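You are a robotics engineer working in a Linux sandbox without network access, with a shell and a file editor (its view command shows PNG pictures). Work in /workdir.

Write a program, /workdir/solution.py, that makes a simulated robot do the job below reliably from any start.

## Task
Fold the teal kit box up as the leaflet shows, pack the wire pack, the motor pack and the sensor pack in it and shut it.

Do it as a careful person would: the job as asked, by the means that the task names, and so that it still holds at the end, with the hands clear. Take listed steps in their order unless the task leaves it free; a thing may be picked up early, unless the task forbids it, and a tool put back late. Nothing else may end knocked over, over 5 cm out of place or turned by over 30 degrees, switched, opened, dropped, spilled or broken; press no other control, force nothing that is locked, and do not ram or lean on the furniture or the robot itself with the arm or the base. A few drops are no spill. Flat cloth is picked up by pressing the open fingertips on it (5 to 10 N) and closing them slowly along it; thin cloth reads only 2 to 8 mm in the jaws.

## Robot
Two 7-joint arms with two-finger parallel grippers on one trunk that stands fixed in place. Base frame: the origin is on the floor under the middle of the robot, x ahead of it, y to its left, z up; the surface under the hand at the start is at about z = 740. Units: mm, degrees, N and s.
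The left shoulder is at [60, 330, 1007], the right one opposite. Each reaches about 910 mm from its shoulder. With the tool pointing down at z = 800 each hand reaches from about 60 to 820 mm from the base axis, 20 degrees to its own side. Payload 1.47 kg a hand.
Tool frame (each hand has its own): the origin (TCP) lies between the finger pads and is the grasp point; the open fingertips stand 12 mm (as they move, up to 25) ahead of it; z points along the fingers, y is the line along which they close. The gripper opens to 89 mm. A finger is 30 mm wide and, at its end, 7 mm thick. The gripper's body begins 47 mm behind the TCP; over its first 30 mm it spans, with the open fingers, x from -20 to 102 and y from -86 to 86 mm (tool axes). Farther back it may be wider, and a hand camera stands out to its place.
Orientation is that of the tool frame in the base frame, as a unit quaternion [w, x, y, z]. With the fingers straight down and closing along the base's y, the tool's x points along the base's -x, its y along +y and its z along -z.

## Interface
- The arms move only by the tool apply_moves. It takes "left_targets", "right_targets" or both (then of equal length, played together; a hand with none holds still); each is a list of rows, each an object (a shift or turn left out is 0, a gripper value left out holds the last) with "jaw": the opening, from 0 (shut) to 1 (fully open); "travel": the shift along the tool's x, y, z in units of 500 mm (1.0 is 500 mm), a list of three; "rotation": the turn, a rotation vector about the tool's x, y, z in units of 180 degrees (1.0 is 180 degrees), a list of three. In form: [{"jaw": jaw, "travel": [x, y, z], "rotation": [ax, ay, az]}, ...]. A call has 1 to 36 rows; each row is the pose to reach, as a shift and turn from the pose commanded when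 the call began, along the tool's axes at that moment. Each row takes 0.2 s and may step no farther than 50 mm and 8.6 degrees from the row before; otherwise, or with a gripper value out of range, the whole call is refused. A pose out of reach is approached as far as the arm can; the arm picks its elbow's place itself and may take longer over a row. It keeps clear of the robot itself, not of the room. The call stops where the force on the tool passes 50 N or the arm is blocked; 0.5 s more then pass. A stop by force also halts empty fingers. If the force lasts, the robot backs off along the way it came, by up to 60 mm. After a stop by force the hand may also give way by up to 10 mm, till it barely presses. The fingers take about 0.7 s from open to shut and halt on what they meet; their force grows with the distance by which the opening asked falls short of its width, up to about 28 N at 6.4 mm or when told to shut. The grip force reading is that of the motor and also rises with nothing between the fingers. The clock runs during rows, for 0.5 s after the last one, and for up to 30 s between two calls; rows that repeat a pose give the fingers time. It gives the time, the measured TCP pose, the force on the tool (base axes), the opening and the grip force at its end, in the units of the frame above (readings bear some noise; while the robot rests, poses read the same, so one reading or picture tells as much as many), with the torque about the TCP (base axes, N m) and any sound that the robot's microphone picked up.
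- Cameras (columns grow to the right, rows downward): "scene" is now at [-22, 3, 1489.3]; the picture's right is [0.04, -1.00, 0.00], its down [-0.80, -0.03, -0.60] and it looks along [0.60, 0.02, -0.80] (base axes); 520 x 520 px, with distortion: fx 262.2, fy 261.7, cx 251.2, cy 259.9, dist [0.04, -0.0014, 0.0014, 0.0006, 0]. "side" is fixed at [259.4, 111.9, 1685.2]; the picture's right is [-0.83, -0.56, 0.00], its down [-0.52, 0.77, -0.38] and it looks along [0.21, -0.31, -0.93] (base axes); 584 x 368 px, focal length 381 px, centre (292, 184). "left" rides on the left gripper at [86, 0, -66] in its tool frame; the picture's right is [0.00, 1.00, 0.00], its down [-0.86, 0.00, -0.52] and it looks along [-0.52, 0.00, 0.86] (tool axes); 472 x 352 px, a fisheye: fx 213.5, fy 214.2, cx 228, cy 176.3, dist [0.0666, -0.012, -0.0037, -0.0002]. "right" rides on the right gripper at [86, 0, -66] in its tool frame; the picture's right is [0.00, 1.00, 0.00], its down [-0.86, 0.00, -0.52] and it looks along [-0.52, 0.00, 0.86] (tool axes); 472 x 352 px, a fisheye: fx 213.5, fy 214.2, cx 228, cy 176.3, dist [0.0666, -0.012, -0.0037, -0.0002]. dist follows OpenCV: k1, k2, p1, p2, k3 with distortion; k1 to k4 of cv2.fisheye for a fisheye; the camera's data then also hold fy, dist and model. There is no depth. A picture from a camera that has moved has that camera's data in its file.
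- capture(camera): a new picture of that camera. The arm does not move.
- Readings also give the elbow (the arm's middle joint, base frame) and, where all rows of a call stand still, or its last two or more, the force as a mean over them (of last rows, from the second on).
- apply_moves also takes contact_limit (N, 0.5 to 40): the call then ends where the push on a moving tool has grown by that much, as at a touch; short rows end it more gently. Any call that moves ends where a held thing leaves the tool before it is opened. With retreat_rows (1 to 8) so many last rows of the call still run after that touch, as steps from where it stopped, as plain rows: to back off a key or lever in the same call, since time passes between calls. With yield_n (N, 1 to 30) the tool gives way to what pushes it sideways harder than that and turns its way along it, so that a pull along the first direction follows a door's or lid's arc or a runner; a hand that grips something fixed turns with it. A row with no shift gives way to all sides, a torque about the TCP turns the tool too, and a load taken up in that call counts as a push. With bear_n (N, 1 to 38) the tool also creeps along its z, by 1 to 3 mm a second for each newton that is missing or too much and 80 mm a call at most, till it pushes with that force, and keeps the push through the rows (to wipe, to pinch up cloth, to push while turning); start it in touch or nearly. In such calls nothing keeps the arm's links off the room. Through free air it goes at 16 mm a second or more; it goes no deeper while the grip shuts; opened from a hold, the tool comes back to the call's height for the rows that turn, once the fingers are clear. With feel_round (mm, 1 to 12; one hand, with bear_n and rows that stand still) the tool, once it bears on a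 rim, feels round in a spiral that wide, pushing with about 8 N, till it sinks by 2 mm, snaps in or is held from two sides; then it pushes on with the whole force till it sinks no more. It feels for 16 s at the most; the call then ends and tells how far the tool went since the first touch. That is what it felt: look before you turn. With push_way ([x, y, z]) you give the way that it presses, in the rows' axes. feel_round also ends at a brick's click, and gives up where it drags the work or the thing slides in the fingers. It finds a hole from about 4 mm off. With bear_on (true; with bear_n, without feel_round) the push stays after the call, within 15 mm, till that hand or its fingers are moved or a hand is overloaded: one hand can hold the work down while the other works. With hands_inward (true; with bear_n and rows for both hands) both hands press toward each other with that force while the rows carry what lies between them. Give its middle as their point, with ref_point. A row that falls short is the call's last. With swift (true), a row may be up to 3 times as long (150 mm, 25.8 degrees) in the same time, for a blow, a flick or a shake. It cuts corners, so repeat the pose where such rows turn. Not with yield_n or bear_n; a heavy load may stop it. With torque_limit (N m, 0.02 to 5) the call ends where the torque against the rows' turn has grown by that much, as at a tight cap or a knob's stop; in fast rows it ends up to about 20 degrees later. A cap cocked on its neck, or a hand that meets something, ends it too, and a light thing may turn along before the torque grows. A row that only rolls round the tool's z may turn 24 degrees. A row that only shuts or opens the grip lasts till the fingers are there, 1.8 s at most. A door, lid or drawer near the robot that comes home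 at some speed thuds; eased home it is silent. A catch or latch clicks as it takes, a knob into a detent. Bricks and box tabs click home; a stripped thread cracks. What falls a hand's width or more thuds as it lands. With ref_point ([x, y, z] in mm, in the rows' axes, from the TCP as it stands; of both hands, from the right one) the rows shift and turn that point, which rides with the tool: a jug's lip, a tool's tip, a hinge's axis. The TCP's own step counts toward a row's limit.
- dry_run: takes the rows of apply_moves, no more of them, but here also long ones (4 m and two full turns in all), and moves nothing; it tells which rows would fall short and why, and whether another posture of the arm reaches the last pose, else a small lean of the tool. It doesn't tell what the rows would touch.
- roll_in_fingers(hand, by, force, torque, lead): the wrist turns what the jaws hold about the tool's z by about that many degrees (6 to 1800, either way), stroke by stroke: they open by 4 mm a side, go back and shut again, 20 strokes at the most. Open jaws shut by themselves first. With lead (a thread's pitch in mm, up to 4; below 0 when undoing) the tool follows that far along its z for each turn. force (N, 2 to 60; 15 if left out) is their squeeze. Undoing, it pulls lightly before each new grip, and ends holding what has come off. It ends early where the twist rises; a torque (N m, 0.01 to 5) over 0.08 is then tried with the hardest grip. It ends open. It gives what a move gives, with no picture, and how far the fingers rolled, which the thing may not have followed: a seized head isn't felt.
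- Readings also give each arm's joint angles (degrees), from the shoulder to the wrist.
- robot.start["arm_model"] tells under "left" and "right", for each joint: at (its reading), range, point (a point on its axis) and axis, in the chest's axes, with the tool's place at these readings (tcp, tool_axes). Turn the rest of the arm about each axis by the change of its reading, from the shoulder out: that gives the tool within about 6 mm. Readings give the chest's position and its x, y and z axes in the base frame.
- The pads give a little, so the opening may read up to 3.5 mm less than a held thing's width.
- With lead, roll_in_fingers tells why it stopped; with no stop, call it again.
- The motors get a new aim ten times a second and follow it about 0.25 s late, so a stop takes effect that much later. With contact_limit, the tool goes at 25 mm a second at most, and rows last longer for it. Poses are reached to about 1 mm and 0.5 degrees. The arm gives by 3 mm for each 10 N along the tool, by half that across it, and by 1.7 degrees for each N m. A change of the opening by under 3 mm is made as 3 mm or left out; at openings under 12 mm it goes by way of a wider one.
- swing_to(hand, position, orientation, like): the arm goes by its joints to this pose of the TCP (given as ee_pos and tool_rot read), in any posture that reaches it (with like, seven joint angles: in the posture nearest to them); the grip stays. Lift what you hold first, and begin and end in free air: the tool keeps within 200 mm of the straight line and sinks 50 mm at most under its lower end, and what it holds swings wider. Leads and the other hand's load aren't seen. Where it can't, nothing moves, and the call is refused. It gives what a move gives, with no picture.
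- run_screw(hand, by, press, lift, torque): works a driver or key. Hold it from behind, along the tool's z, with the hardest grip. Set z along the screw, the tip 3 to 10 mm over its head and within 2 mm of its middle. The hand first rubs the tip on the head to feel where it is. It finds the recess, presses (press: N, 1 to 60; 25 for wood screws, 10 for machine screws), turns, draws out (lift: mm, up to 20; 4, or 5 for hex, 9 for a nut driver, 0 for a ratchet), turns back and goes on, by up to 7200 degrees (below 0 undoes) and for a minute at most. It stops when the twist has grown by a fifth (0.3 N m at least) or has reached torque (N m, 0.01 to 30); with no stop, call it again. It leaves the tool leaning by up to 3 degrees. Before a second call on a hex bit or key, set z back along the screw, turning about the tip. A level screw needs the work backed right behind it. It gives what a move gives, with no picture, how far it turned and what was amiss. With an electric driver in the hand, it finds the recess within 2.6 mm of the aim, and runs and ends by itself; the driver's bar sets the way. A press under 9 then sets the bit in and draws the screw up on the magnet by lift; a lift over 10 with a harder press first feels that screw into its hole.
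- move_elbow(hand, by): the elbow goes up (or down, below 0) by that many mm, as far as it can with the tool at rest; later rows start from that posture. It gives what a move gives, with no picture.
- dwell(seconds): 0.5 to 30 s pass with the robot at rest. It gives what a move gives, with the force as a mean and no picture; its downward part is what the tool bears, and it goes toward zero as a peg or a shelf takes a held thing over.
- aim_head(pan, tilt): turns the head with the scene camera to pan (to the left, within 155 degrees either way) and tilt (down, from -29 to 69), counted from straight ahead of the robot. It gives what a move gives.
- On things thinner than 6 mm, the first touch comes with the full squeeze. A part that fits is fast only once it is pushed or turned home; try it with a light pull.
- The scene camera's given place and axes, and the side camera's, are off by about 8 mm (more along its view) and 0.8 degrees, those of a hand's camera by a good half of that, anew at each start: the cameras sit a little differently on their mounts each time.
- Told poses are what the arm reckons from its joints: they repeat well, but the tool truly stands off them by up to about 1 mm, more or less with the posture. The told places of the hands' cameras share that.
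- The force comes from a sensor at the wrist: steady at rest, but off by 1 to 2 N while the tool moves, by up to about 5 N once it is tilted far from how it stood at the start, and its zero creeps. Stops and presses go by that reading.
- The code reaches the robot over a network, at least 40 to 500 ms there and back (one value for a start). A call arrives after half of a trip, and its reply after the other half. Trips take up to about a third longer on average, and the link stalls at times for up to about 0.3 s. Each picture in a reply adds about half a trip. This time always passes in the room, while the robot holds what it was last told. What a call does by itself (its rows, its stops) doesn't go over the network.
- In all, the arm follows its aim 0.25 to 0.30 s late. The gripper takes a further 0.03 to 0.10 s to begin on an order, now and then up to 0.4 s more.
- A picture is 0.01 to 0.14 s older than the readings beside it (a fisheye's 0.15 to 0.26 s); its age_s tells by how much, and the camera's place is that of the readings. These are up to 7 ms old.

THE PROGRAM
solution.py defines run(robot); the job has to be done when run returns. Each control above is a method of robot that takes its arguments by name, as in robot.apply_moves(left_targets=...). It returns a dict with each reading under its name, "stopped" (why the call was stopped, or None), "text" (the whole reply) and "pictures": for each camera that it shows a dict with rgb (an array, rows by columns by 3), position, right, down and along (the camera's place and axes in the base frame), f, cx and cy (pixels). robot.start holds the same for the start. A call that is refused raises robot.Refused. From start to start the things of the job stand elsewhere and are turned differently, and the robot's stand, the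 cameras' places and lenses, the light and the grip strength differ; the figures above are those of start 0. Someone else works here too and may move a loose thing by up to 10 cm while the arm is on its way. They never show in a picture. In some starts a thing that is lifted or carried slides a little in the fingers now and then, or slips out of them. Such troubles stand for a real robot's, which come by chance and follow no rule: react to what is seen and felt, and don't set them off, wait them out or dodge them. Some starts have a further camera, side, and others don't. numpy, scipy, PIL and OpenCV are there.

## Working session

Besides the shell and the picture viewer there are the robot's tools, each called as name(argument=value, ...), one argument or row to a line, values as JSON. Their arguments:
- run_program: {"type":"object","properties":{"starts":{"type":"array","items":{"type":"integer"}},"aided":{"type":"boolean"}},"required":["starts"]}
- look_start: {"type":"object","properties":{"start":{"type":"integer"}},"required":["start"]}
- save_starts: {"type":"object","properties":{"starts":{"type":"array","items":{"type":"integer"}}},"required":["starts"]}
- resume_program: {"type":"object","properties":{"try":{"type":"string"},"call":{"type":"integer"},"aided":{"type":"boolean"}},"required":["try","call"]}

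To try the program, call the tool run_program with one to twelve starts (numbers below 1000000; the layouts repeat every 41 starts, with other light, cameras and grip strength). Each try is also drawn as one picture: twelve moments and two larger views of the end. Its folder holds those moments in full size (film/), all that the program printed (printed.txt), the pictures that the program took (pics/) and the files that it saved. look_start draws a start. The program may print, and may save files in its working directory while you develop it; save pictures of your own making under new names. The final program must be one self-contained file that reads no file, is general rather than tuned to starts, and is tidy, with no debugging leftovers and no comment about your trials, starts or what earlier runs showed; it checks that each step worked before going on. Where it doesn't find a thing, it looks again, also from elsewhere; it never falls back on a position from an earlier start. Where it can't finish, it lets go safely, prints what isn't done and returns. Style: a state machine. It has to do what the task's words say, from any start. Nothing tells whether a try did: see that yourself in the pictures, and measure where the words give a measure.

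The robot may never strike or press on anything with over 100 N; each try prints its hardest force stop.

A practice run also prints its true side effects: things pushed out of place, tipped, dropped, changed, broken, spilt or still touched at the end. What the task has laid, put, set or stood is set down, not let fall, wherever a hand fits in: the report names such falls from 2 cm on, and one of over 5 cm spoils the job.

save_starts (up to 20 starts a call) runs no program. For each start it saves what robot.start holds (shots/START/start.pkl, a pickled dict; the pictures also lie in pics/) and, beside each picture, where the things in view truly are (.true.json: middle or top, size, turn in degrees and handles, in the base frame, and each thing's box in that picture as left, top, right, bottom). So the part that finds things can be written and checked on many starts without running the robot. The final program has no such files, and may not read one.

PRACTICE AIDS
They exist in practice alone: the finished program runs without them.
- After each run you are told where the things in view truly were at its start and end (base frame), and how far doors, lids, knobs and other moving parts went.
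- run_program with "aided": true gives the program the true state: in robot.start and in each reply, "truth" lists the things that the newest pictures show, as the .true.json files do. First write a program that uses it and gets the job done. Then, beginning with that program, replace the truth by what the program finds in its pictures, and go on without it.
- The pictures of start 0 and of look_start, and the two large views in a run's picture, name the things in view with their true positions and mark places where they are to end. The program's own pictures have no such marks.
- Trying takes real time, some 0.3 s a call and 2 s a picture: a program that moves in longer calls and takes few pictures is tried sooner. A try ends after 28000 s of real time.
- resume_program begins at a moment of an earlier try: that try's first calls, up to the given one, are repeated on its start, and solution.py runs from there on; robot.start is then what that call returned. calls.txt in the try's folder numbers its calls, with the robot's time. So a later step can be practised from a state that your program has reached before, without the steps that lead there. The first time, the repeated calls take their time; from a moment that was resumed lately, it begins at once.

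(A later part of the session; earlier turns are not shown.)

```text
truly, parts that move: teal kit box inner wall turns from 90 (shut) to 0 (open) degrees: -0 at the start, -0 to 110.9 on the way, 87.2 at the end; teal kit box wall top turns from 90 (shut) to 0 (open) degrees: -0 at the start, -0 to 145 on the way, 92 at the end; teal kit box back wall turns from 90 (shut) to 0 (open) degrees: -0 at the start, -1.1 to 90.5 on the way, 88 at the end; teal kit box front wall turns from 90 (shut) to 0 (open) degrees: -0 at the start, -0.1 to 90.7 on the way, 89.4 at the end; teal kit box left side turns from 90 (shut) to 0 (open) degrees: -0 at the start, -0 to 149.2 on the way, 89.7 at the end; teal kit box right front ear turns from 90 (shut) to 0 (open) degrees: -0 at the start, -32.2 to 144.7 on the way, 89.6 at the end; teal kit box left back ear turns from 90 (shut) to 0 (open) degrees: 0 at the start, -38.1 to 146.2 on the way, 89.5 at the end; teal kit box right side turns from 90 (shut) to 0 (open) degrees: -0 at the start, -0 to 147.7 on the way, 89.7 at the end
The box is folded, packed and shut.

start 63: the program ran to its end; ended at 1068 s after 511 calls; force stops 0; side effects: none; picture: runs/049_start63/film.png
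truly, at the start (base frame, mm): teal kit box middle [400.0, -82.0, 741.0], turned -177.0 degrees; wire pack middle [312.0, 132.0, 749.0], turned -173.0 degrees; teal kit box inside top [400.0, -83.0, 743.0], turned -177.0 degrees; motor pack middle [325.0, 206.0, 751.0], turned -143.0 degrees; sensor pack middle [463.0, 208.0, 749.0], turned 122.0 degrees; teal kit box inner wall middle [392.0, 73.0, 741.0], turned to -0.0 degrees (shut 90.0, open 0.0); teal kit box right side middle [288.0, -87.0, 741.0], turned to -0.0 degrees (shut 90.0, open 0.0); teal kit box back wall middle [405.0, -179.0, 741.0], turned to -0.0 degrees (shut 90.0, open 0.0); teal kit box front wall middle [395.0, 16.0, 741.0], turned to -0.0 degrees (shut 90.0, open 0.0); teal kit box left side middle [512.0, -76.0, 741.0], turned to -0.0 degrees (shut 90.0, open 0.0); teal kit box right back ear middle [293.0, -184.0, 741.0], turned to 0.0 degrees (shut 90.0, open 0.0); teal kit box wall top middle [394.0, 44.0, 741.0], turned to -0.0 degrees (shut 90.0, open 0.0); teal kit box right front ear middle [283.0, 10.0, 741.0], turned to -0.0 degrees (shut 90.0, open 0.0); teal kit box left back ear middle [517.0, -173.0, 741.0], turned to 0.0 degrees (shut 90.0, open 0.0); teal kit box left front ear middle [507.0, 21.0, 741.0], turned to -0.0 degrees (shut 90.0, open 0.0); teal kit box lid middle [409.0, -271.0, 741.0], turned to -0.0 degrees (shut 90.0, open 0.0)
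truly, at the end (base frame, mm): teal kit box middle [408.0, -3.0, 741.0], turned -180.0 degrees; wire pack middle [361.0, -6.0, 752.0], turned -89.0 degrees; teal kit box inside top [408.0, -5.0, 743.0], turned -180.0 degrees; motor pack middle [407.0, -1.0, 754.0], turned -89.0 degrees; sensor pack middle [457.0, -2.0, 752.0], turned 90.0 degrees; teal kit box wall top middle [407.0, 66.0, 793.0], turned to 87.3 degrees (shut 90.0, open 0.0); teal kit box front wall middle [407.0, 69.0, 767.0], turned to 89.5 degrees (shut 90.0, open 0.0); teal kit box inner wall middle [407.0, 62.0, 768.0], turned to 92.1 degrees (shut 90.0, open 0.0); teal kit box lid flap middle [407.0, 57.0, 767.0], turned to 85.3 degrees (shut 90.0, open 0.0); teal kit box lid middle [408.0, -10.0, 790.0], turned to 94.2 degrees (shut 90.0, open 0.0); teal kit box left front ear middle [464.0, 66.0, 767.0], turned to 89.6 degrees (shut 90.0, open 0.0); teal kit box right front ear middle [350.0, 65.0, 767.0], turned to 89.6 degrees (shut 90.0, open 0.0); teal kit box left lid wing middle [490.0, -7.0, 771.0], turned to 89.7 degrees (shut 90.0, open 0.0); teal kit box right lid wing middle [326.0, -8.0, 771.0], turned to 89.7 degrees (shut 90.0, open 0.0); teal kit box left side middle [494.0, -2.0, 767.0], turned to 89.7 degrees (shut 90.0, open 0.0); teal kit box right side middle [321.0, -3.0, 767.0], turned to 89.7 degrees (shut 90.0, open 0.0)
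truly, parts that move: teal kit box inner wall turns from 90 (shut) to 0 (open) degrees: -0 at the start, -0 to 109.8 on the way, 92.1 at the end; teal kit box right side turns from 90 (shut) to 0 (open) degrees: -0 at the start, -0 to 147.6 on the way, 89.7 at the end; teal kit box back wall turns from 90 (shut) to 0 (open) degrees: -0 at the start, -0.2 to 90.5 on the way, 87.6 at the end; teal kit box front wall turns from 90 (shut) to 0 (open) degrees: -0 at the start, -0.2 to 90.5 on the way, 89.5 at the end; teal kit box left side turns from 90 (shut) to 0 (open) degrees: -0 at the start, -0 to 149.7 on the way, 89.7 at the end; teal kit box right back ear turns from 90 (shut) to 0 (open) degrees: 0 at the start, -31.4 to 145.7 on the way, 89.4 at the end; teal kit box wall top turns from 90 (shut) to 0 (open) degrees: -0 at the start, -0 to 142.6 on the way, 87.3 at the end; teal kit box right front ear turns from 90 (shut) to 0 (open) degrees: -0 at the start, -31.5 to 144 on the way, 89.6 at the end
Setback in fold_sides: a finger landed on the wire pack
The box is folded, packed and shut.
```

```bash
cd /workdir && ls src && wc -l src/*.py && ./L2 049 73 62 75 | cut -c1-220 | head -150
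```

```text
a_base.py
b_model.py
c_sight.py
d_room.py
e_arms.py
f_job.py
t1.py
t10.py
t11.py
t12.py
t13.py
t2.py
t3.py
t4.py
t5.py
t6.py
t7.py
t8.py
t9.py
t_sight.py
z_debug.py
   127 src/a_base.py
   131 src/b_model.py
   278 src/c_sight.py
   138 src/d_room.py
   311 src/e_arms.py
   710 src/f_job.py
    12 src/t1.py
    23 src/t10.py
    15 src/t11.py
    19 src/t12.py
    10 src/t13.py
     9 src/t2.py
    16 src/t3.py
    16 src/t4.py
    10 src/t5.py
    26 src/t6.py
    10 src/t7.py
     7 src/t8.py
    18 src/t9.py
    48 src/t_sight.py
   120 src/z_debug.py
  2054 total
== 049_start62:  survey#0 librate#6 z739.8 err(-0.1 1.5 0.1)  d_sides#32 slide (381 -195 23) [FS=90 FBE=-22 FFE=-22] pick:wR pick:mR slide (411 -95 -3) [NS=88 NFE=-13] rn_ears#150 [NS=85 FS=84]
  !#192 stopped in row 22 (right): force on tool passed its limit at 50 N ; 
  SETBACK #192 stopped in row 22 (right hand): the force on the tool passed its limit at 50 N (the readings ar
 recover#192 [NS=88 FS=73] rn_ears#204 l_front#204 pick:mL slide (411 -85 -3) [WT=83] e_sides#256 [NS=88 FS=92] k_front#274 <click, click> [FW=88] pack#322 pick:wR pick:mL pick:sL d_wings#365 slide (411 -5 0)
  look #410 (411 -4 1) err(-0.0 0.3 0.6) ag0.85 NWG=85/90.0
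  look #430 (411 -4 0) err(0.0 -0.0 0.8) ag0.87 NWG=88/92.9
 [FWG=91] ld_flap#464
  look #496 (410 -2 0) err(-0.3 0.5 0.7) ag0.88 FLAP=63/54.2
 ise_lid#496
  look #515 (412 -1 -0) err(-0.3 0.6 0.3) ag0.82 LID=12/6.7
 hut_lid#515 check#551
  look #555 (412 1 -0) err(0.8 0.3 -0.3) ag0.81 LID=88/94.3 FLAP=90/85.4
END 1212s cpu 44s FW=89.4 WT=91 IW=88.2 BW=87.6 LID=94.3 FLAP=85.4 NS=89.6 NWG=88.9 NBE=89.4 NFE=89.6 FS=89.6 FWG=89.2 FBE=89.4 FFE=89.6
== 049_start73:  survey#0 librate#6 z739.3 err(0.7 -0.2 0.0)  d_sides#33 [FS=88 FBE=-15 FFE=-16] pick:sL pick:wL pick:mL pick:mL pick:mL pick:mL pick:mL pick:mL pick:mL pick:mL
  SETBACK #208 the box can't be brought to its place
 recover#208 d_sides#217 pick:mL pick:mL pick:mL pick:mL pick:mL pick:mL pick:mL pick:mL pick:mL pick:mL
  SETBACK #357 the box can't be brought to its place
 recover#357 d_sides#366 pick:mL pick:mL(282 118) err(2.6 -0.2 -0.1) o56.4
  SETBACK #386 stopped in row 4 (left hand): the held thing left the tool; the commanded pose is now the measu
 recover#386 d_sides#396 slide (407 -83 -6) pick:mR [NS=89 NBE=-17 NFE=-18] rn_ears#459 [NS=85 FS=83] [NS=86 FS=84] l_front#509 [WT=84] e_sides#537 [NS=90 FS=89] k_front#555 <click, click> [FW=87] pack#605 pick:wL pick:m
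  glance #762 err(0.6 -2.6 0.5) ag0.59
 slide (427 -3 0) [BW=31 LID=2] hut_lid#789
  glance #792 err(3.3 0.8 0.1) ag0.74
 check#825
  look #829 (428 -1 -0) err(1.7 -1.3 -0.3) ag0.82 LID=90/94.1 FLAP=90/85.7
END 1591s cpu 74s FW=89.4 WT=90.6 IW=88.6 BW=87.6 LID=94.1 FLAP=85.7 NS=89.7 NWG=89.2 NBE=89.4 NFE=89.6 FS=89.7 FWG=88.5 FBE=89.4 FFE=89.6
== 049_start75:  survey#0 librate#6 z739.4 err(-0.3 0.2 -0.0)  d_sides#33
  !#57 stopped in row 8 (right): force on tool passed its limit at 50 N ; 
  SETBACK #57 stopped in row 8 (right hand): the force on the tool passed its limit at 50 N (the readings are 
 recover#57 [FS=29] d_sides#68 [FS=93 FBE=-30 FFE=-32] pick:wL pick:mL
  SETBACK #121 the motor pack met something on its way down
 recover#121 d_sides#131 pick:mR pick:sR slide (409 -64 -3) [NS=88 NBE=-15 NFE=-16] rn_ears#207 [NS=85 FS=86] [NS=84 FS=86] l_front#256 [WT=85] e_sides#283 [NS=89 FS=93] k_front#301 <click, click> [FW=90] pack#354 pick:w
  look #566 (410 -2 0) err(-0.7 -1.0 0.1) ag0.84 LID=90/94.8 FLAP=90/84.9
END 1286s cpu 44s FW=89.5 WT=94.2 IW=85 BW=87.7 LID=94.8 FLAP=84.9 NS=89.7 NWG=88.2 NBE=89.5 NFE=89.6 FS=89.7 FWG=88.3 FBE=89.5 FFE=89.6
```

```bash
cd /workdir && cat src/f_job.py
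```

```text
# ---------------------------------------------------------------- the job

class Job:
    """The states of the job. Each does one step, looks at what came of it and names the state to follow."""

    def __init__(self, robot):
        self.robot, self.arms = robot, Arms(robot)
        self.fixes = {name: np.zeros(6) for name in ("scene", *HANDS)}
        self.box, self.table = Box(Frame(400, 0, 740, 0)), None
        self.packs, self.packed = {}, {}
        self.bends, self.tries, self.vantages = {}, Counter(), cycle(VANTAGES)
        self.unsure, self.scene, self.retry = [], None, None

    # ------------------------------------------------------------ looking

    def view(self, name):
        picture = self.robot.capture(camera=name)["pictures"][name]
        return View(name, picture, self.fixes, self.arms.pose(name) if name in HANDS else None,
                    [ball for hand in HANDS if hand != name for ball in self.arms.bulk(hand)])

    def lookout(self, hand):
        """The hand's camera over the middle line of the box, at the hand's own end of it, looking inwards."""
        side, yaw = HANDS[hand], wrap(2 * self.box.frame.yaw) / 2
        distance = 285 if side < 0 and self.unsure == ["flap"] else 225
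        height = 240 if side < 0 and Lid.rise(self.box) > 10 else 180
        eye = Frame(*self.box.frame.world((0, -40, 0)), yaw).world((0, distance * side, 0))
        pose = Frame(*eye, np.clip(yaw + 90 * side, -90, 90)).pose((-100, 0, height), leaning(EX, 10), EX, 20)
        return pose.shifted(self.arms.into_reach(hand, pose.p))

    def expect(self, angles):
        """Notes how creases should stand after the work that is begun; the next look measures them."""
        self.box = self.box.folded(angles)
        self.unsure = [name for name in PANELS if name in angles or name in self.unsure]

    def measure(self, views, box):
        """Fits the box's place to the views, and the creases that were worked on."""
        if "lid" in self.unsure:
            box = scan_lid(views, fit_box(views, box, without=COVER), self.table)
        else:
            box = fit_box(views, box)
            for name in self.unsure:
                box = scan_crease(views, box, name)
        return fit_box(views, box, self.unsure, reaches=(4, 3, 2))

    def look(self, *guesses):
        """Measures the box with both hands' cameras; returns the loose packs that show."""
        self.arms.travel({hand: self.lookout(hand) for hand in HANDS})
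        views = [self.view(hand) for hand in HANDS]
        box = max((self.measure(views, guess) for guess in (self.box, *guesses)), key=lambda b: agreement(views, b))
        need(agreement(views, box) > 0.52, "the box isn't where it was")
        self.box, self.unsure = box, []
        return self.spot_packs(views)

    def glance(self, hand):
        """Makes sure from where the hand is that the box has stayed put."""
        views = [self.view(hand)]
        box = fit_box(views, self.box, reaches=(6, 3, 2), slack=(3, 3, 1))
        need(agreement(views, box) > 0.4 and norm(box.frame.o - self.box.frame.o) < 8, "the box has moved")
        self.box = box

    def overlook(self):
        """Takes the head's picture, each time from another vantage, with the arms drawn aside in their plain posture."""
        arms, z, (pan, tilt, spread) = self.arms, self.box.frame.o[2], next(self.vantages)
        goals = {hand: Frame(400, spread * side, z, 0).pose((0, 0, 330), DOWN, EX, 40) for hand, side in HANDS.items()}
        with suppress(Setback):
            arms.travel({hand: q.shifted(UP * max(0, z + 280 - q.p[2])) for hand, q in arms.told.items()})
            arms.travel({hand: Pose(goals[hand].p, q.R, 40) for hand, q in arms.told.items()})
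        for hand in HANDS:
            arms.swing(hand, goals[hand])
        arms.take(self.robot.aim_head(pan=pan, tilt=tilt))
        self.scene = self.view("scene")

    def spot(self, view, name, radius):
        """Looks for a pack round its last place, on the table or on the card; for one that is lost, all over."""
        if name not in self.packs:
            return find_pack(view, self.box, name, self.box.frame.o, 600)
        near = vec(*self.packs[name].o[:2], self.box.frame.o[2])
        on_card = np.isfinite(self.box.crossings(near + UP * 200, near[None])).any()
        return find_pack(view, self.box, name, near + UP * CARD * on_card, radius)

    def spot_packs(self, views):
        """Notes where the loose packs are, by the view that shows each best; returns those that were seen."""
        seen = {}
        for name in PACKS:
            if name not in self.packed:
                sightings = [s for view in views if (s := self.spot(view, name, 150)) and s[1] < 9]
                if sightings:
                    seen[name] = min(sightings, key=lambda s: s[1])[0]
        self.packs.update(seen)
        return seen

    # ------------------------------------------------------------ moving things

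    def easiest(self, choices):
        """Of pairs of a hand and its poses, the one that is easiest to reach."""
        def effort(choice):
            hand, poses = choice
            headings = np.unwrap([heading(q.R[:, 0]) for q in poses], period=360)
            return (max(self.arms.strain(hand, q.p, h) for q, h in zip(poses, headings))
                    + 0.03 * np.abs(headings).max() + 0.01 * norm(poses[0].p - self.arms.shoulders[hand]))
        return min(choices, key=effort)

    def route(self, goal):
        """The box's way to the goal, drawn back from the leaflet where it turns."""
        now, pivot = self.box.frame, vec(0, -50, 0)
        change, frames = wrap(goal.yaw - now.yaw), []
        for t in np.linspace(0, 1, 5 + int(abs(change) / 7)):
            yaw = now.yaw + change * t
            o = now.world(pivot) * (1 - t) + goal.world(pivot) * t - turn(UP, yaw) @ pivot
            corners = np.concatenate(Box(Frame(*o, yaw), self.box.angles).outlines())
            back = max(0, 8 - self.table.headroom(corners).min()) if 0 < t < 1 else 0
            frames.append(Frame(*o - self.table.frame.way(EX) * back, yaw))
        return frames

    def settle(self, station):
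        """Slides the box to where the hands can work on it, and puts aside the packs that are in the way."""
        for _ in range(10):
            goal = station.best(self.table, self.arms, self.box.frame)
            route = self.route(goal)
            needed = [goal.world(station.room)] + [o for f in route for o in Box(f, self.box.angles).outlines()]
            if blocking := self.packs_near(needed, 8):
                self.put_aside(blocking, self.table.clear_of(needed))
            elif goal is self.box.frame:
                return
            else:
                self.slide(route)
            self.look()
        raise Setback("the box can't be brought to its place")

    def slide(self, route):
        """Slides the box by a standing side wall; while there is none, drags it under the fingertips."""
        walls = [sx for side, sx in SIDES.items() if self.box.angles[f"{side} side"] > 70]
        if walls:
            hand, poses = self.easiest([(hand, [f.pose((87.5 * sx, 0, 30), DOWN, EY * way, CARD) for f in route])
                                        for hand in HANDS for sx in walls for way in (1, -1)])
            self.approach(hand, poses[0].opened(30).shifted(UP * 70))
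            self.glance(hand)
            need(not self.arms.bumps(hand, poses[0].opened(30)), "a finger landed on the wall")
            self.arms.move(hand, poses[0].opened(0), rest=3)
            need(1 < self.arms.pose(hand).opening < 6, "the grip on the wall failed")
            self.box = Box(route[-1], self.box.angles)
            self.arms.move(hand, *[q.opened(0).shifted(UP * 0.5) for q in poses], poses[-1].opened(0), step=15, rest=1)
            self.arms.move(hand, poses[-1].opened(30), rest=2)
        else:
            spot = Frame(*route[0].o, 0).pose((0, 0, CARD), DOWN, EX, 0)
            hand, _ = self.easiest([(hand, [spot]) for hand in HANDS])
            self.approach(hand, spot.shifted(UP * 70))
            self.arms.press(hand, spot, 14)
            way = route[-1].o - route[0].o
            stroke = unit(way) * min(1.5 * norm(way) + 4, 100)
            self.box = Box(Frame(*route[0].o + stroke * 0.6, route[0].yaw), self.box.angles)
            self.arms.move(hand, self.arms.told[hand].shifted(stroke), step=4.5)
        self.arms.lift_off(hand, 80)

    def approach(self, hand, pose):
        """Takes the hand to the pose, and the other one out of its way."""
        aside = Frame(270, -560 * HANDS[hand], self.box.frame.o[2], 0).pose((0, 0, 260), DOWN, EX, 40)
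        self.arms.travel({hand: pose, other(hand): aside})

    def packs_near(self, outlines, gap):
        free = self.table.clear_of(outlines)
        return [name for name, frame in self.packs.items()
                if self.table.chart.read(free, pack_rim(name, frame)).min() < gap]

    def room_around(self, name):
        """How far each place on the table is from the other packs and from the box's standing walls."""
        others = [pack_rim(n, frame) for n, frame in self.packs.items() if n != name]
        others += [self.box.frame.world(rim) for rim in self.packed.values()]
        walls = [o for o in self.box.outlines() if o[:, 2].max() > self.box.frame.o[2] + 8]
        return np.minimum(self.table.clear_of(others), self.table.clear_of(walls) - 5)

    def mouth(self, name, grip):
        """The opening that just fits round the pack, which is wider for a grip that comes askew."""
        skew = abs((heading(grip.R[:, 0]) - self.packs[name].yaw + 45) % 90 - 45)
        return (grip.opening + 30 * sind(skew)) / cosd(skew)

    def grips(self, name, turns):
        """The ways to grip the pack, each with the room that the hand has; a tight grip moves off the middle."""
        free = self.room_around(name)

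        def room(q):
            half = self.mouth(name, q) / 2 + 13
            fingers = q.tip + vec(*product((-15, 0, 15), (-half, half), [0])) @ q.R.T
            body = q.p + vec((112, -30, -55), (112, 30, -55), (0, -88, -70), (0, 88, -70)) @ q.R.T
            return min(self.table.chart.read(free, fingers).min() - 1,
                       self.table.headroom(np.vstack([body, fingers])).min())

        for angle, way in product(turns, (1, -1)):
            span, camera = PACKS[name][0 if angle == 90 else 1], turn(UP, angle) @ EX * way
            if span < OPEN - 15:
                grip = max((self.packs[name].pose(camera * off + UP * GRIP_HEIGHT, DOWN, camera, span)
                            for off in ((0,) if angle % 90 else (0, -9, 9))), key=lambda q: min(room(q), 3))
                yield room(grip), grip

    def best_grip(self, name, turns):
        """The hand that suits best and has failed least, the room for its grip, and that grip."""
        def drawback(choice):
            hand, room, q = choice
            yaw = heading(q.R[:, 0])
            return (500 * (room <= 0) + 3 * max(0, 15 - room) + self.arms.strain(hand, q.p, yaw)
                    + 0.05 * abs(yaw + 20 * HANDS[hand]) + 0.02 * norm(q.p - self.arms.shoulders[hand])
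                    + 4 * (self.mouth(name, q) - q.opening) + 8 * self.tries[name, hand])

        return min(((hand, *grip) for grip in self.grips(name, turns) for hand in HANDS), key=drawback)

    def draw_in(self, name):
        """Pulls the pack closer with the shut fingers behind it, if it lies beyond the reach of an upright hand."""
        arms, pack = self.arms, self.packs[name]
        hand = min(HANDS, key=lambda h: norm(pack.o - arms.shoulders[h]))
        ray = Frame(*arms.shoulders[hand][:2], pack.o[2], heading(pack.o - arms.shoulders[hand]))
        if ray.local(pack.o)[0] > 690:
            poses = [ray.pose((r, 0, 11), leaning(-EX, (r - 670) / 4.2), EY * HANDS[hand], 0)
                     for r in np.linspace(ray.local(pack_rim(name, pack))[:, 0].max() + 30, 675, 6)]
            self.approach(hand, poses[0].shifted(UP * 70))
            need(not arms.bumps(hand, poses[0]), f"a finger landed on the {name}")
            self.packs[name] = Frame(*ray.world((640, 0, 0)), pack.yaw)
            arms.move(hand, *poses, poses[-1].shifted(ray.way(EX * 12)), step=12)
            arms.lift_off(hand, 90)

    def sight(self, name, hand, grip):
        """Finds the pack anew from close above the grip, and from other places if it doesn't show well there.

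        Over the card, the hand stands back so that its camera looks down between the walls."""
        stand_back = 45 * (self.packs[name].o[2] > self.box.frame.o[2] + 1)
        hover = grip.opened(min(OPEN, grip.opening + 30)).shifted(UP * 90 - grip.R[:, 0] * stand_back)
        others = [hover.shifted(self.table.frame.way((-back, 0, back / 4))) for back in (50, 100)]
        found, misfit = None, 6.5
        for pose in (hover, *[q.shifted(self.arms.into_reach(hand, q.p)) for q in others]):
            self.approach(hand, pose)
            if (seen := self.spot(self.view(hand), name, 170)) and seen[1] < misfit:
                found, misfit = seen
            if misfit < 2.5:
                break
        need(found, f"the {name} isn't where it was")
        self.packs[name] = found

    def pick(self, name, turns):
        """Takes the pack; returns the hand and its grip on the pack."""
        self.draw_in(name)
        hand, room, grip = self.best_grip(name, turns)
        self.tries[name, hand] += 1
        for _ in range(3):
            self.sight(name, hand, planned := grip)
            room, grip = min(self.grips(name, turns), key=lambda way: norm(planned.swivel(way[1])))
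            if grip.near(planned, 20, 20):
                break
        need(room > 0, f"there is no room to grip the {name}")
        mouth = self.mouth(name, grip)
        around = grip.opened(min(OPEN, mouth + 10 + 2 * min(room, 7)))
        self.approach(hand, around.shifted(UP * 70))
        need(not self.arms.bumps(hand, around), f"a finger landed on the {name}")
        self.arms.move(hand, grip.opened(grip.opening - 6), rest=4)
        need(self.arms.holding(hand) and self.arms.pose(hand).opening < mouth + 3, f"the grip on the {name} failed")
        return hand, grip

    def set_down(self, name, hand, target, level):
        """Takes the held pack at that level over to the target pose and sets it down there by touch."""
        tight, here = target.opened(target.opening - 6), self.arms.told[hand]
        self.arms.move(hand, here.shifted(UP * (level - here.p[2])), step=20, carrying=True)
        self.arms.travel({hand: tight.shifted(UP * (level - target.p[2]))}, carrying=True)
        need(self.arms.holding(hand), f"the {name} slipped out")
        self.arms.bumps(hand, tight.shifted(DOWN * 4), step=8, carrying=True)
        landed = self.arms.pose(hand)
        need(self.arms.holding(hand), f"the {name} slipped out")
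        need(landed.p[2] < target.p[2] + 14, f"the {name} met something on its way down")
< truncated lines 266-419 >
...     arms.press("left", lid.on_wall, 22, sink=2.8)
        held = arms.force("left")[2]
        self.expect({"back wall": 48, "lid": 30, "flap": 62})
        if rise < 60:
            need(not arms.bumps("right", lid.push(low, 0, 62, 165), lid.push(low, 0, 62)), "a finger met the lid's end")
            for row in ((38, 3, 62), (50, 10, 58), (70, 12, 54), (90, 14, 54), (90, 30, 54, 85), (90, 45, 54, 65)):
                arms.move("right", lid.push(*row), step=12)
                need(arms.force("left")[2] > held - 14, "the box slid out from under the hand")
            arms.move("right", lid.clamp(46, 5), step=8)
        else:
            arms.move("right", lid.back.pad(100, 50, 0, 57))
            arms.move("right", *[lid.back.pad(r, 47, opening, 57) for r, opening in ((5.5, 0), (2, 25), (2, 80))],
                      step=8, rest=3)
        arms.move("right", lid.clamp(48), step=8, rest=2)
        arms.lift_off("left", 12)
        arms.move("left", arms.told["left"].shifted(lid.frame.way((0, 90, 30))))

    def tuck_flap(self, rows):
        """Bends the flap in with the left hand's fingertips while the right hand lowers it behind the front wall."""
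        arms, frame, lid = self.arms, self.box.frame, Lid(self.box.frame)
        arms.move("right", lid.clamp(rows[0][0] - 8), lid.clamp(rows[0][0]), step=8, rest=1)
        arms.travel({"left": frame.pose((0, 150, 130), leaning(EY, 40), EX, 0)})
        arms.move("left", lid.tuck(*rows[0], gap=20))
        arms.move("left", lid.tuck(*rows[0]), step=4)
        for row in rows:
            arms.play({"left": arms.path("left", [lid.tuck(*row)], 4),
                       "right": arms.path("right", [lid.clamp(row[0] + 3)], 2)})
        arms.move("left", *[arms.told["left"].shifted(frame.way(d)) for d in ((0, 30, 10), (0, 90, 50))], step=15)

    # ------------------------------------------------------------ states

    def survey(self):
        self.overlook()
        box = fit_box([self.scene], search_box(self.scene, self.box, range(0, 360, 5)), reaches=(5, 3, 2))
        need(agreement([self.scene], box) > 0.55, "the flat box doesn't show")
        self.box = box
        return "calibrate"

    def calibrate(self):
        """Feels for the table's height, then finds how the cameras sit by looking at the blank from all round."""
        views, frame = [self.scene], self.box.frame
        middle = Frame(*frame.world((0, -30, 0)), 0)
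        toucher, _ = self.easiest([(hand, [middle.pose((0, 0, 0), DOWN, EX, 0)]) for hand in HANDS])
        for hand in (toucher, other(toucher)):
            for shift, yaw, height in ((0, 85, 130), (0, -85, 130), (0, 0, 200), (170, 0, 170)):
                place = middle.o + self.arms.into_reach(hand, middle.o) + EY * shift * HANDS[hand]
                place = Frame(*place + self.arms.into_reach(hand, place),
                              heading(place - self.arms.shoulders[hand]) / 2 + yaw)
                self.approach(hand, place.pose((0, 0, height), DOWN, EX, OPEN))
                views.append(self.view(hand))
            if hand == toucher:
                self.arms.travel({hand: middle.pose((0, 0, 45), DOWN, EX, 0)})
                need(self.arms.bumps(hand, middle.pose((0, 0, -30), DOWN, EX, 0), step=4), "the table isn't felt")
                self.arms.lift_off(hand, 10)
                self.arms.press(hand, self.arms.told[hand].shifted(DOWN * 11), 15)
                frame = Frame(*frame.o[:2], self.arms.pose(hand).tip[2] - CARD, frame.yaw)
                self.arms.lift_off(hand, 150)
        box = search_box(views[3], Box(frame), range(-4, 5, 2))
        box = fit_box(views[1:], box, calibrate=True, reaches=(12, 8, 5, 3))
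        box = fit_box(views, box, calibrate=True, reaches=(8, 5, 3, 2, 2))
        need(all(agreement([view], box) > 0.5 for view in views), "the views of the blank disagree")
        self.box, self.table = box, Table(self.scene, box)
        self.spot_packs([self.scene])
        self.spot_packs(views[3::4] + views[4::4])
        return "fold_sides"

    def fold_sides(self):
        todo = [name for name in ("near side", "far side") if self.short_of(name, 82)]
        if not todo:
            return "turn_ears"
        frame = self.box.frame
        name = min(todo, key=lambda n: FIRST_SIDE[n].cost(self.table, self.arms, frame.o, frame.yaw))
        self.settle(WALLS if len(todo) == 1 else FIRST_SIDE[name])
        self.fold_across(name, 89)
        self.look()
        return "fold_sides"

    def turn_ears(self):
        for end, worker, spot in (("back", "right", (45, 128)), ("front", "left", (0, -190))):
            todo = [side for side in SIDES if self.box.angles[f"{side} {end} ear"] < 65]
            if todo:
                self.settle(WALLS)
                self.hold_flat(other(worker), *spot)
                for side in todo:
                    self.twist_ear(worker, side, end)
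                self.arms.lift_off(other(worker), 100)
                self.look()
                return "turn_ears"
        return "roll_front"

    def roll_front(self):
        """Breaks the wall top's crease while the front lies flat, so that it will hook over the ears."""
        if self.box.angles["wall top"] > 60 or self.box.angles["front wall"] > 12:
            return "square_sides"
        self.settle(WALLS)
        self.hold_floor()
        flat = self.box.angles["wall top"] < 28
        self.expect({"wall top": 83})
        if flat:
            Crease(self.box.frame, (0, 124.5, 0), EY, EX, 54).pry(self.arms, "left", 80, push=10, wait=2)
        Crease(self.box.frame, (0, 124.5, 2), EY, EX, 52).overbend(self.arms, "left", 24, 158, 6, (0, 0), 12)
        self.box = self.box.folded({"inner wall": 5})
        self.arms.lift_off("right", 100)
        self.look()
        return "roll_front"

    def square_sides(self):
        """Nudges the sides upright again, or their ears would stand too high for the front to roll over them."""
        if self.box.angles["front wall"] > 80:
            return "pack"
        self.settle(WALLS)
        self.hold_flat("right", 0, -190)
        for side, sx in SIDES.items():
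            beside = self.box.frame.pose((122 * sx, 20, 39), DOWN, EY, 0)
            self.arms.travel({"left": beside.shifted(UP * 60)})
            need(not self.arms.bumps("left", beside), f"a finger landed on the {side} side")
            self.expect({f"{side} side": 89})
            self.tries[f"{side} side"] += 1
            self.arms.move("left", beside.shifted(self.box.frame.way(EX * -23 * sx)), step=6, rest=5)
            self.arms.move("left", beside, beside.shifted(UP * 60), step=20)
        self.arms.lift_off("right", 100)
        self.look()
        return "square_sides" if any(self.short_of(f"{side} side", 85) for side in SIDES) else "lock_front"

    def lock_front(self):
        """Raises the front wall and pinches the inner wall down over the ears until its tabs click in."""
        self.hold_floor()
        crease, before = Crease(self.box.frame, (0, 71.5, 0), EY, EX, 59), self.box.angles
        self.expect({"front wall": 30})
        if before["front wall"] < 20:
            need(crease.pry(self.arms, "left", 55, push=10, opening=85, tilt=20), "the front wall wasn't lifted")
        sprung = {name: before[name] for name in LOCKED} | {"front wall": 45, "inner wall": 45}
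        self.expect(sprung)
        self.roll_over(crease)
        self.pinch_home(crease)
        self.arms.lift_off("left", 90)
        self.arms.lift_off("right", 100)
        self.box, self.unsure = self.box.folded(LOCKED), ["front wall"]
        self.look()
        if self.box.angles["front wall"] <= 80:
            self.expect(sprung)
            raise Setback("the inner wall's tabs didn't catch")
        return "pack"

    def pack(self):
        """Sets the packs side by side across the tray, sharing out the room that is left."""
        todo = [name for name in PACKS if name not in self.packed]
        if not todo:
            return "fold_wings"
        name = todo[0]
        need(name in self.packs, f"the {name} doesn't show")
        if self.best_grip(name, [PACKING_TURNS[name]])[1] < 2:
            crowd = self.packs_near([pack_rim(name, self.packs[name])], 24)
            self.put_aside(crowd, self.table.clear_of(self.box.outlines()) - 30)
            return "pack"
        taken = max((rim[:, 0].max() for rim in self.packed.values()), default=-80)
        gap = (80 - taken - sum(PACKS[n][1] for n in todo)) / (len(todo) + 1)
        berth = vec(max(-46, taken + gap + PACKS[name][1] / 2), 0, CARD)
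        hand, grip = self.pick(name, [PACKING_TURNS[name]])
        camera = EX if PACKING_TURNS[name] else -EY * HANDS[hand]
        self.carry(name, hand, grip, self.box.frame.pose(berth + UP * GRIP_HEIGHT, DOWN, camera, grip.opening))
        self.packs[name] = Frame(*self.box.frame.world(berth), 0)
        need(name in self.look(), f"the {name} doesn't show in the box")
        rim = self.box.frame.local(pack_rim(name, self.packs[name]))
        need(rim[:, 0].max() < berth[0] + PACKS[name][1] / 2 + 9 and np.abs(rim[:, 1]).max() < 60
             and rim[:, 0].min() > -81, f"the {name} lies out of its place")
        self.packed[name] = rim
        del self.packs[name]
        return "pack"

    def fold_wings(self):
        todo = [name for name in ("near wing", "far wing") if self.short_of(name, 85)]
        if not todo:
            return "fold_flap"
        self.settle(WINGS)
        self.fold_across(todo[0], 90)
        self.look()
        return "fold_wings"

    def fold_flap(self):
        if not self.short_of("flap", 45):
            return "raise_lid"
        self.settle(WINGS)
        frame = self.box.frame
        self.fold_up("flap", 64, "left", frame.pose((0, -145, CARD + 7 * sind(15)), leaning(EY, 15), EX, 0), EX,
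                     frame.pose((0, -330, 130), DOWN, EX, 45), wait=5)
        self.look()
        return "fold_flap"

    def raise_lid(self):
        """Breaks the back wall's crease by lifting the lid at a wing, so that a hand gets under it."""
        if Lid.rise(self.box) < 60:
            self.settle(LID)
        arms, lid, rise = self.arms, Lid(self.box.frame), Lid.rise(self.box)
        if rise > 27:
            return "shut_lid"
        now, hold = (self.box.angles["back wall"], self.box.angles["lid"]), self.packed["sensor pack"][:, 0].mean()
        arms.travel({"left": lid.on_pack(hold).shifted(UP * 80), "right": lid.wing(*now, 24, 50).shifted(UP * 50)})
        arms.press("left", lid.on_pack(hold), 20)
        self.glance("right")
        lid = Lid(self.box.frame)
        need(not arms.bumps("right", lid.wing(*now, 24, 50), lid.wing(*now, 24)), "a finger landed on the wing")
        arms.move("right", lid.wing(*now, 0), rest=3)
        need(1.5 < arms.pose("right").opening < 6, "the grip on the wing failed")
        self.expect({"back wall": 30, "lid": 0})
        arms.move("right", *[lid.wing(a, 0, 0) for a in np.linspace(rise + 5, 74, 8)], step=12)
        arms.wait(6)
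        arms.move("right", *[lid.wing(a, 0, 0) for a in (63, 50, 38)], step=15)
        arms.move("right", lid.wing(38, 0, 24), rest=2)
        arms.move("right", lid.wing(38, 0, 24, 70))
        arms.lift_off("left", 90)
        self.look()
        return "raise_lid"

    def shut_lid(self):
        """Pushes the lid over, tucks the flap in and presses the lid home."""
        arms, angle = self.arms, self.box.angles["back wall"] + self.box.angles["lid"] - 90
        if angle < 52:
            self.push_lid()
        else:
            around = Lid(self.box.frame).clamp(min(angle - 6, 64), 8)
            arms.travel({"right": around.shifted(UP * 80)})
            arms.move("right", around, step=12)
        self.expect(SHUT)
        self.tuck_flap(TUCK if angle < 66 else TUCK[-3:])
        lid = Lid(self.box.frame)
        arms.move("right", *map(lid.clamp, (87, 92, 94)), step=2, rest=1)
        arms.wait(8)
        arms.move("right", lid.clamp(85, 8), step=5)
        arms.move("right", arms.told["right"].shifted(self.box.frame.way((0, -50, 100))))
        return "check"

    def check(self):
        """Gives the lid time to spring back, and sees that it doesn't."""
        self.arms.wait(10)
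        self.look()
        return "done" if self.box.angles["back wall"] + self.box.angles["lid"] > 172 else "raise_lid"

    def recover(self):
        """Lets go and finds the box and the packs anew."""
        self.let_go()
        if self.table:
            self.overlook()
            scene, self.packs = [self.scene], {}
            shapes = [self.box, *map(self.box.folded, LID_SHAPES if "lid" in self.unsure else ())]
            found = max((fit_box(scene, search_box(self.scene, shape, range(-45, 46, 5)), reaches=(5, 3, 2))
                         for shape in shapes), key=lambda box: agreement(scene, box))
            if agreement(scene, found) > max(0.5, agreement(scene, self.box) + 0.2):
                self.box, found = found, self.box
            self.spot_packs(scene)
            self.look(found)
        return self.retry

    def let_go(self):
        """Opens a hand that grips something, and draws both hands back and up."""
        for hand in HANDS:
            here = self.arms.pose(hand)
            if self.arms.holding(hand):
                self.arms.move(hand, here.opened(min(OPEN, here.opening + 15)), rest=3)
            rise = self.box.frame.o[2] + 150 - here.tip[2]
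            if rise > 0:
                here = here.opened(self.arms.told[hand].opening)
                self.arms.move(hand, here.shifted(UP * 3), here.shifted(UP * rise - here.R[:, 2] * [60, 60, 0]), step=25)


STEPS = {"survey": "find the flat box", "calibrate": "measure it", "fold_sides": "fold up the sides",
         "turn_ears": "turn in the ears", "roll_front": "crease the front",
         "square_sides": "set the sides upright", "lock_front": "lock the front wall",
         "pack": "put the packs in", "fold_wings": "fold the lid's wings", "fold_flap": "fold the lid's flap",
         "raise_lid": "raise the back wall", "shut_lid": "shut the lid", "check": "see that it stays shut"}
RETRY_FROM = {"calibrate": "survey", "lock_front": "turn_ears", "shut_lid": "raise_lid"}
MOST_VISITS = 10


def run(robot):
    job, state, visits = Job(robot), "survey", Counter()
    while state != "done" and visits[state] < MOST_VISITS:
        visits[state] += 1
        try:
            state = getattr(job, state)()
        except (Setback, robot.Refused) as trouble:
            print(f"Setback in {state}: {trouble}")
            if state != "recover":
                job.retry = RETRY_FROM.get(state, state)
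            state = "recover"
    if state == "done":
        print("The box is folded, packed and shut.")
        return
    with suppress(Setback, robot.Refused):
        job.let_go()
    first = list(STEPS).index(job.retry if state == "recover" else state)
    print("Not done: " + ", ".join(list(STEPS.values())[first:]) + ".")
```

```bash
cd /workdir && sed -n 262,422p src/f_job.py
```

```text
        self.arms.bumps(hand, tight.shifted(DOWN * 4), step=8, carrying=True)
        landed = self.arms.pose(hand)
        need(self.arms.holding(hand), f"the {name} slipped out")
        need(landed.p[2] < target.p[2] + 14, f"the {name} met something on its way down")
        self.arms.move(hand, landed.opened(landed.opening + 8.5), rest=2)
        self.arms.lift_off(hand, 90)

    def carry(self, name, hand, grip, target):
        """Sets the held pack down at the target; where that fails, back where it came from."""
        level, off_middle = grip.p[2] + 64, (grip.tip - self.packs[name].o) @ grip.R[:, 0]
        try:
            self.set_down(name, hand, target.shifted(target.R[:, 0] * off_middle), level)
        except Setback:
            if self.arms.holding(hand):
                self.set_down(name, hand, grip, level)
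            raise
        self.tries[name, hand] -= 1

    def put_aside(self, names, free):
        """Moves the one of these packs that is easiest to grip to the nearest place that is out of the way."""
        name = max(names, key=lambda n: self.best_grip(n, ANY_TURN)[1])
        hand, grip = self.pick(name, ANY_TURN)
        points, (length, width, _) = self.table.chart.points, PACKS[name]
        reach = np.hypot(length, width) / 2
        margin = np.min([free - reach - 15, self.room_around(name) - reach - 28,
                         self.table.footing(points) - reach - 5, self.table.headroom(points) - reach - 55,
                         self.table.headroom(points + self.table.frame.way((125, 0, 85)))], 0)
        effort = (20 * np.maximum(0, -margin) + 5 * self.arms.strain(hand, points, 0)
                  + 0.2 * np.linalg.norm(points - self.packs[name].o, axis=-1))
        place = Frame(*points[np.unravel_index(effort.argmin(), effort.shape)], self.table.frame.yaw)
        self.carry(name, hand, grip, place.pose((0, 0, GRIP_HEIGHT), DOWN, EX, grip.opening))
        self.packs[name] = Frame(*place.o, place.yaw + (90 if grip.opening > width else 0))

    # ------------------------------------------------------------ folding

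    def short_of(self, name, angle):
        """Whether a panel needs more folding; each time that it was bent again, a little less will do."""
        return self.box.angles[name] < angle - 1.5 * max(0, self.tries[name] - 1)

    def fold_up(self, name, aim, holder, spot, camera, stage, wait=10):
        """Folds a panel up while the other hand holds the card down, further each time that it falls short."""
        worker, angle = other(holder), self.box.angles[name]
        at, out, length = FOLDS[name]
        end = 12 + aim / 0.64
        if name in self.bends and angle > 40:
            end, wait = min(self.bends[name] + (aim - angle) / 0.64, end + 5), 2 * wait
        self.arms.travel({holder: spot.shifted(UP * 80), worker: stage})
        self.arms.raise_elbows()
        self.arms.press(holder, spot, 38)
        self.arms.travel({worker: Crease(self.box.frame, at, out, camera, length).pad(length + 6, 100, 45, 6)})
        self.glance(worker)
        crease = Crease(self.box.frame, at, out, camera, length)
        self.expect({name: aim} | {child: self.box.angles[child] for child in PANELS if PANELS[child].parent == name})
        if angle < 17:
            crease.pry(self.arms, worker, 72)
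        else:
            self.arms.move(worker, crease.pad(length + 6, 100, 0, 12))
        self.bends[name] = end
        self.tries[name] += 1
        crease.overbend(self.arms, worker, max(26, angle - 10), end, wait)
        self.arms.move(worker, stage.opened(0))
        self.arms.lift_off(holder, 100)

    def fold_across(self, name, aim):
        """Folds a side or a wing with whichever hand reaches it better."""
        (x, y, _), (hold, lean), frame = FOLDS[name][0], HOLDS[name], self.box.frame
        worker = min(either_hand(name),
                     key=lambda way: self.arms.effort(way, frame.o, frame.yaw) + (way[0][0] == "left"))[0][0]
        camera = EY * HANDS[worker] * np.sign(cosd(frame.yaw))
        spot = frame.pose((hold, y, CARD + 7 * sind(lean)), leaning(-camera, lean), EX if lean else -camera, 0)
        stage = frame.pose(vec(np.sign(x) * 60, y, 130) + camera * 170, DOWN, camera, 45)
        self.fold_up(name, aim, other(worker), spot, camera, stage)

    def twist_ear(self, hand, side, end):
        """Straddles the ear with the fingers and swings it round its upright crease."""
        sx, sy, name = SIDES[side], ENDS[end], f"{side} {end} ear"
        start = self.box.angles[name] if self.box.angles[name] > 20 else 0

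        def at(angle, z=36, opening=7):
            way = vec(-sx * sind(angle), sy * cosd(angle), 0)
            hinge = vec(sx * np.interp(angle, [90, 140], [87, 83]), 68 * sy, z)
            return self.box.frame.pose(hinge + way * 42, DOWN, -sx * way, opening)

        self.arms.travel({hand: at(start - 12, 100, 60)})
        self.glance(hand)
        need(not self.arms.bumps(hand, at(start - 12, 36, 60)), f"a finger landed on the {name}")
        self.expect({name: 82, f"{side} side": 85})
        self.arms.move(hand, at(start, 36, 30), at(start), rest=2)
        self.arms.move(hand, *map(at, np.linspace(start, 152, 12)[1:]), step=15)
        self.arms.wait(2)
        self.arms.move(hand, at(130), at(110), at(85), at(78, 36, 20), at(78, 100, 20), step=20)

    def hold_flat(self, hand, x, y):
        """Holds the flat card down with the fingers apart, so that it can't turn."""
        spot = self.box.frame.pose((x, y, CARD), DOWN, EX, 75)
        self.arms.travel({hand: spot.shifted(UP * 90), other(hand): self.lookout(other(hand))})
        self.arms.press(hand, spot, 25)

    def hold_floor(self):
        """The right hand holds the floor down, leaning clear of the left hand's work on the front."""
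        spot = self.box.frame.pose((0, -40, CARD + 7 * sind(20)), leaning(-EY, 20), EX, 0)
        self.arms.travel({"right": spot.shifted(UP * 90), "left": self.box.frame.pose((0, 160, 130), DOWN, EX, 45)})
        self.arms.press("right", spot, 36)
        self.glance("left")

    def roll_over(self, crease):
        """Keeps the front wall upright with one finger while the other rolls the inner wall over and down."""
        def vee(inner, front, rho):
            r, z = crease.face(front, rho)
            dr = r - (51 * cosd(front) - 7 + 32 * cosd(inner) + 1.5 * sind(inner))
            dz = 1.5 + 51 * sind(front) + 32 * sind(inner) - 1.5 * cosd(inner) - z
            return crease.pad(r, z, np.hypot(dr, dz), heading((dr, dz)))

        self.arms.move("left", crease.pad(62, 10, 85, 35), rest=1)
        self.arms.resync("left")
        idle = self.arms.force("left")
        self.arms.move("left", *[crease.pad(*crease.face(a, 42), 85, 35) for a in np.linspace(18, 90, 11)],
                       step=6, rest=2)
        self.arms.move("left", crease.pad(*crease.face(92, 42), 56, 35), step=2.5, rest=2)
        for rows in (((165, 94, 42), (178, 93, 41)), ((188, 92, 38), (198, 92, 35)),
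                     ((208, 91, 31), (218, 90, 27)), ((228, 90, 23), (240, 90, 19))):
            self.arms.move("left", *[vee(*row) for row in rows], step=4)
            need((self.arms.force("left") - idle)[2] < 20 and self.arms.pose("left").opening < vee(*rows[-1]).opening + 10,
                 "the inner wall is stuck on the ears")

    def pinch_home(self, crease):
        """Squeezes the inner wall to the front wall, and again at each tab unless both are heard to click."""
        arms = self.arms

        def pinch(tilt, opening, depth=31):
            return crease.pad(1.5 - depth * sind(tilt), 53 - depth * cosd(tilt), opening, tilt)

        arms.heard = ""
        arms.move("left", pinch(-4, 34, 27), pinch(-13, 31, 29), step=5)
        for _ in range(5):
            arms.move("left", pinch(-13, 27), rest=1)
            for tilt, opening in ((-11, 23), (-9, 20), (-7, 17), (-5, 14), (-3, 11)):
                arms.move("left", pinch(tilt, opening).opened(0), rest=1)
            if arms.pose("left").opening < 13:
                break
        arms.move("left", pinch(-8, 14).opened(0), rest=1)
        for x in (-40, 40):
            if arms.heard.count("click") < 2:
                beside = pinch(-8, 14).shifted(crease.frame.way(EX * x))
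                arms.move("left", pinch(-8, 26), beside.opened(26), step=12, rest=1)
                arms.move("left", beside.opened(0), rest=4)
        arms.move("left", crease.pad(21.5, 22, 50, 0), rest=2)

    def push_lid(self):
        """Pushes the lid up and over while the front wall is held down, and takes it between the fingers.

        A lid that is creased already is pushed at its hinge, or its wings would come down on the ears."""
        arms, rise = self.arms, Lid.rise(self.box)
        arms.travel({"left": Lid(self.box.frame).on_wall.shifted(UP * 40),
                     "right": self.box.frame.pose((0, -290, 180), leaning(-EY, 55), EX, 0)})
        self.glance("left")
        lid, low = Lid(self.box.frame), np.clip(rise - 10, 20, 26)
        arms.press("left", lid.on_wall, 22, sink=2.8)
        held = arms.force("left")[2]
        self.expect({"back wall": 48, "lid": 30, "flap": 62})
        if rise < 60:
```

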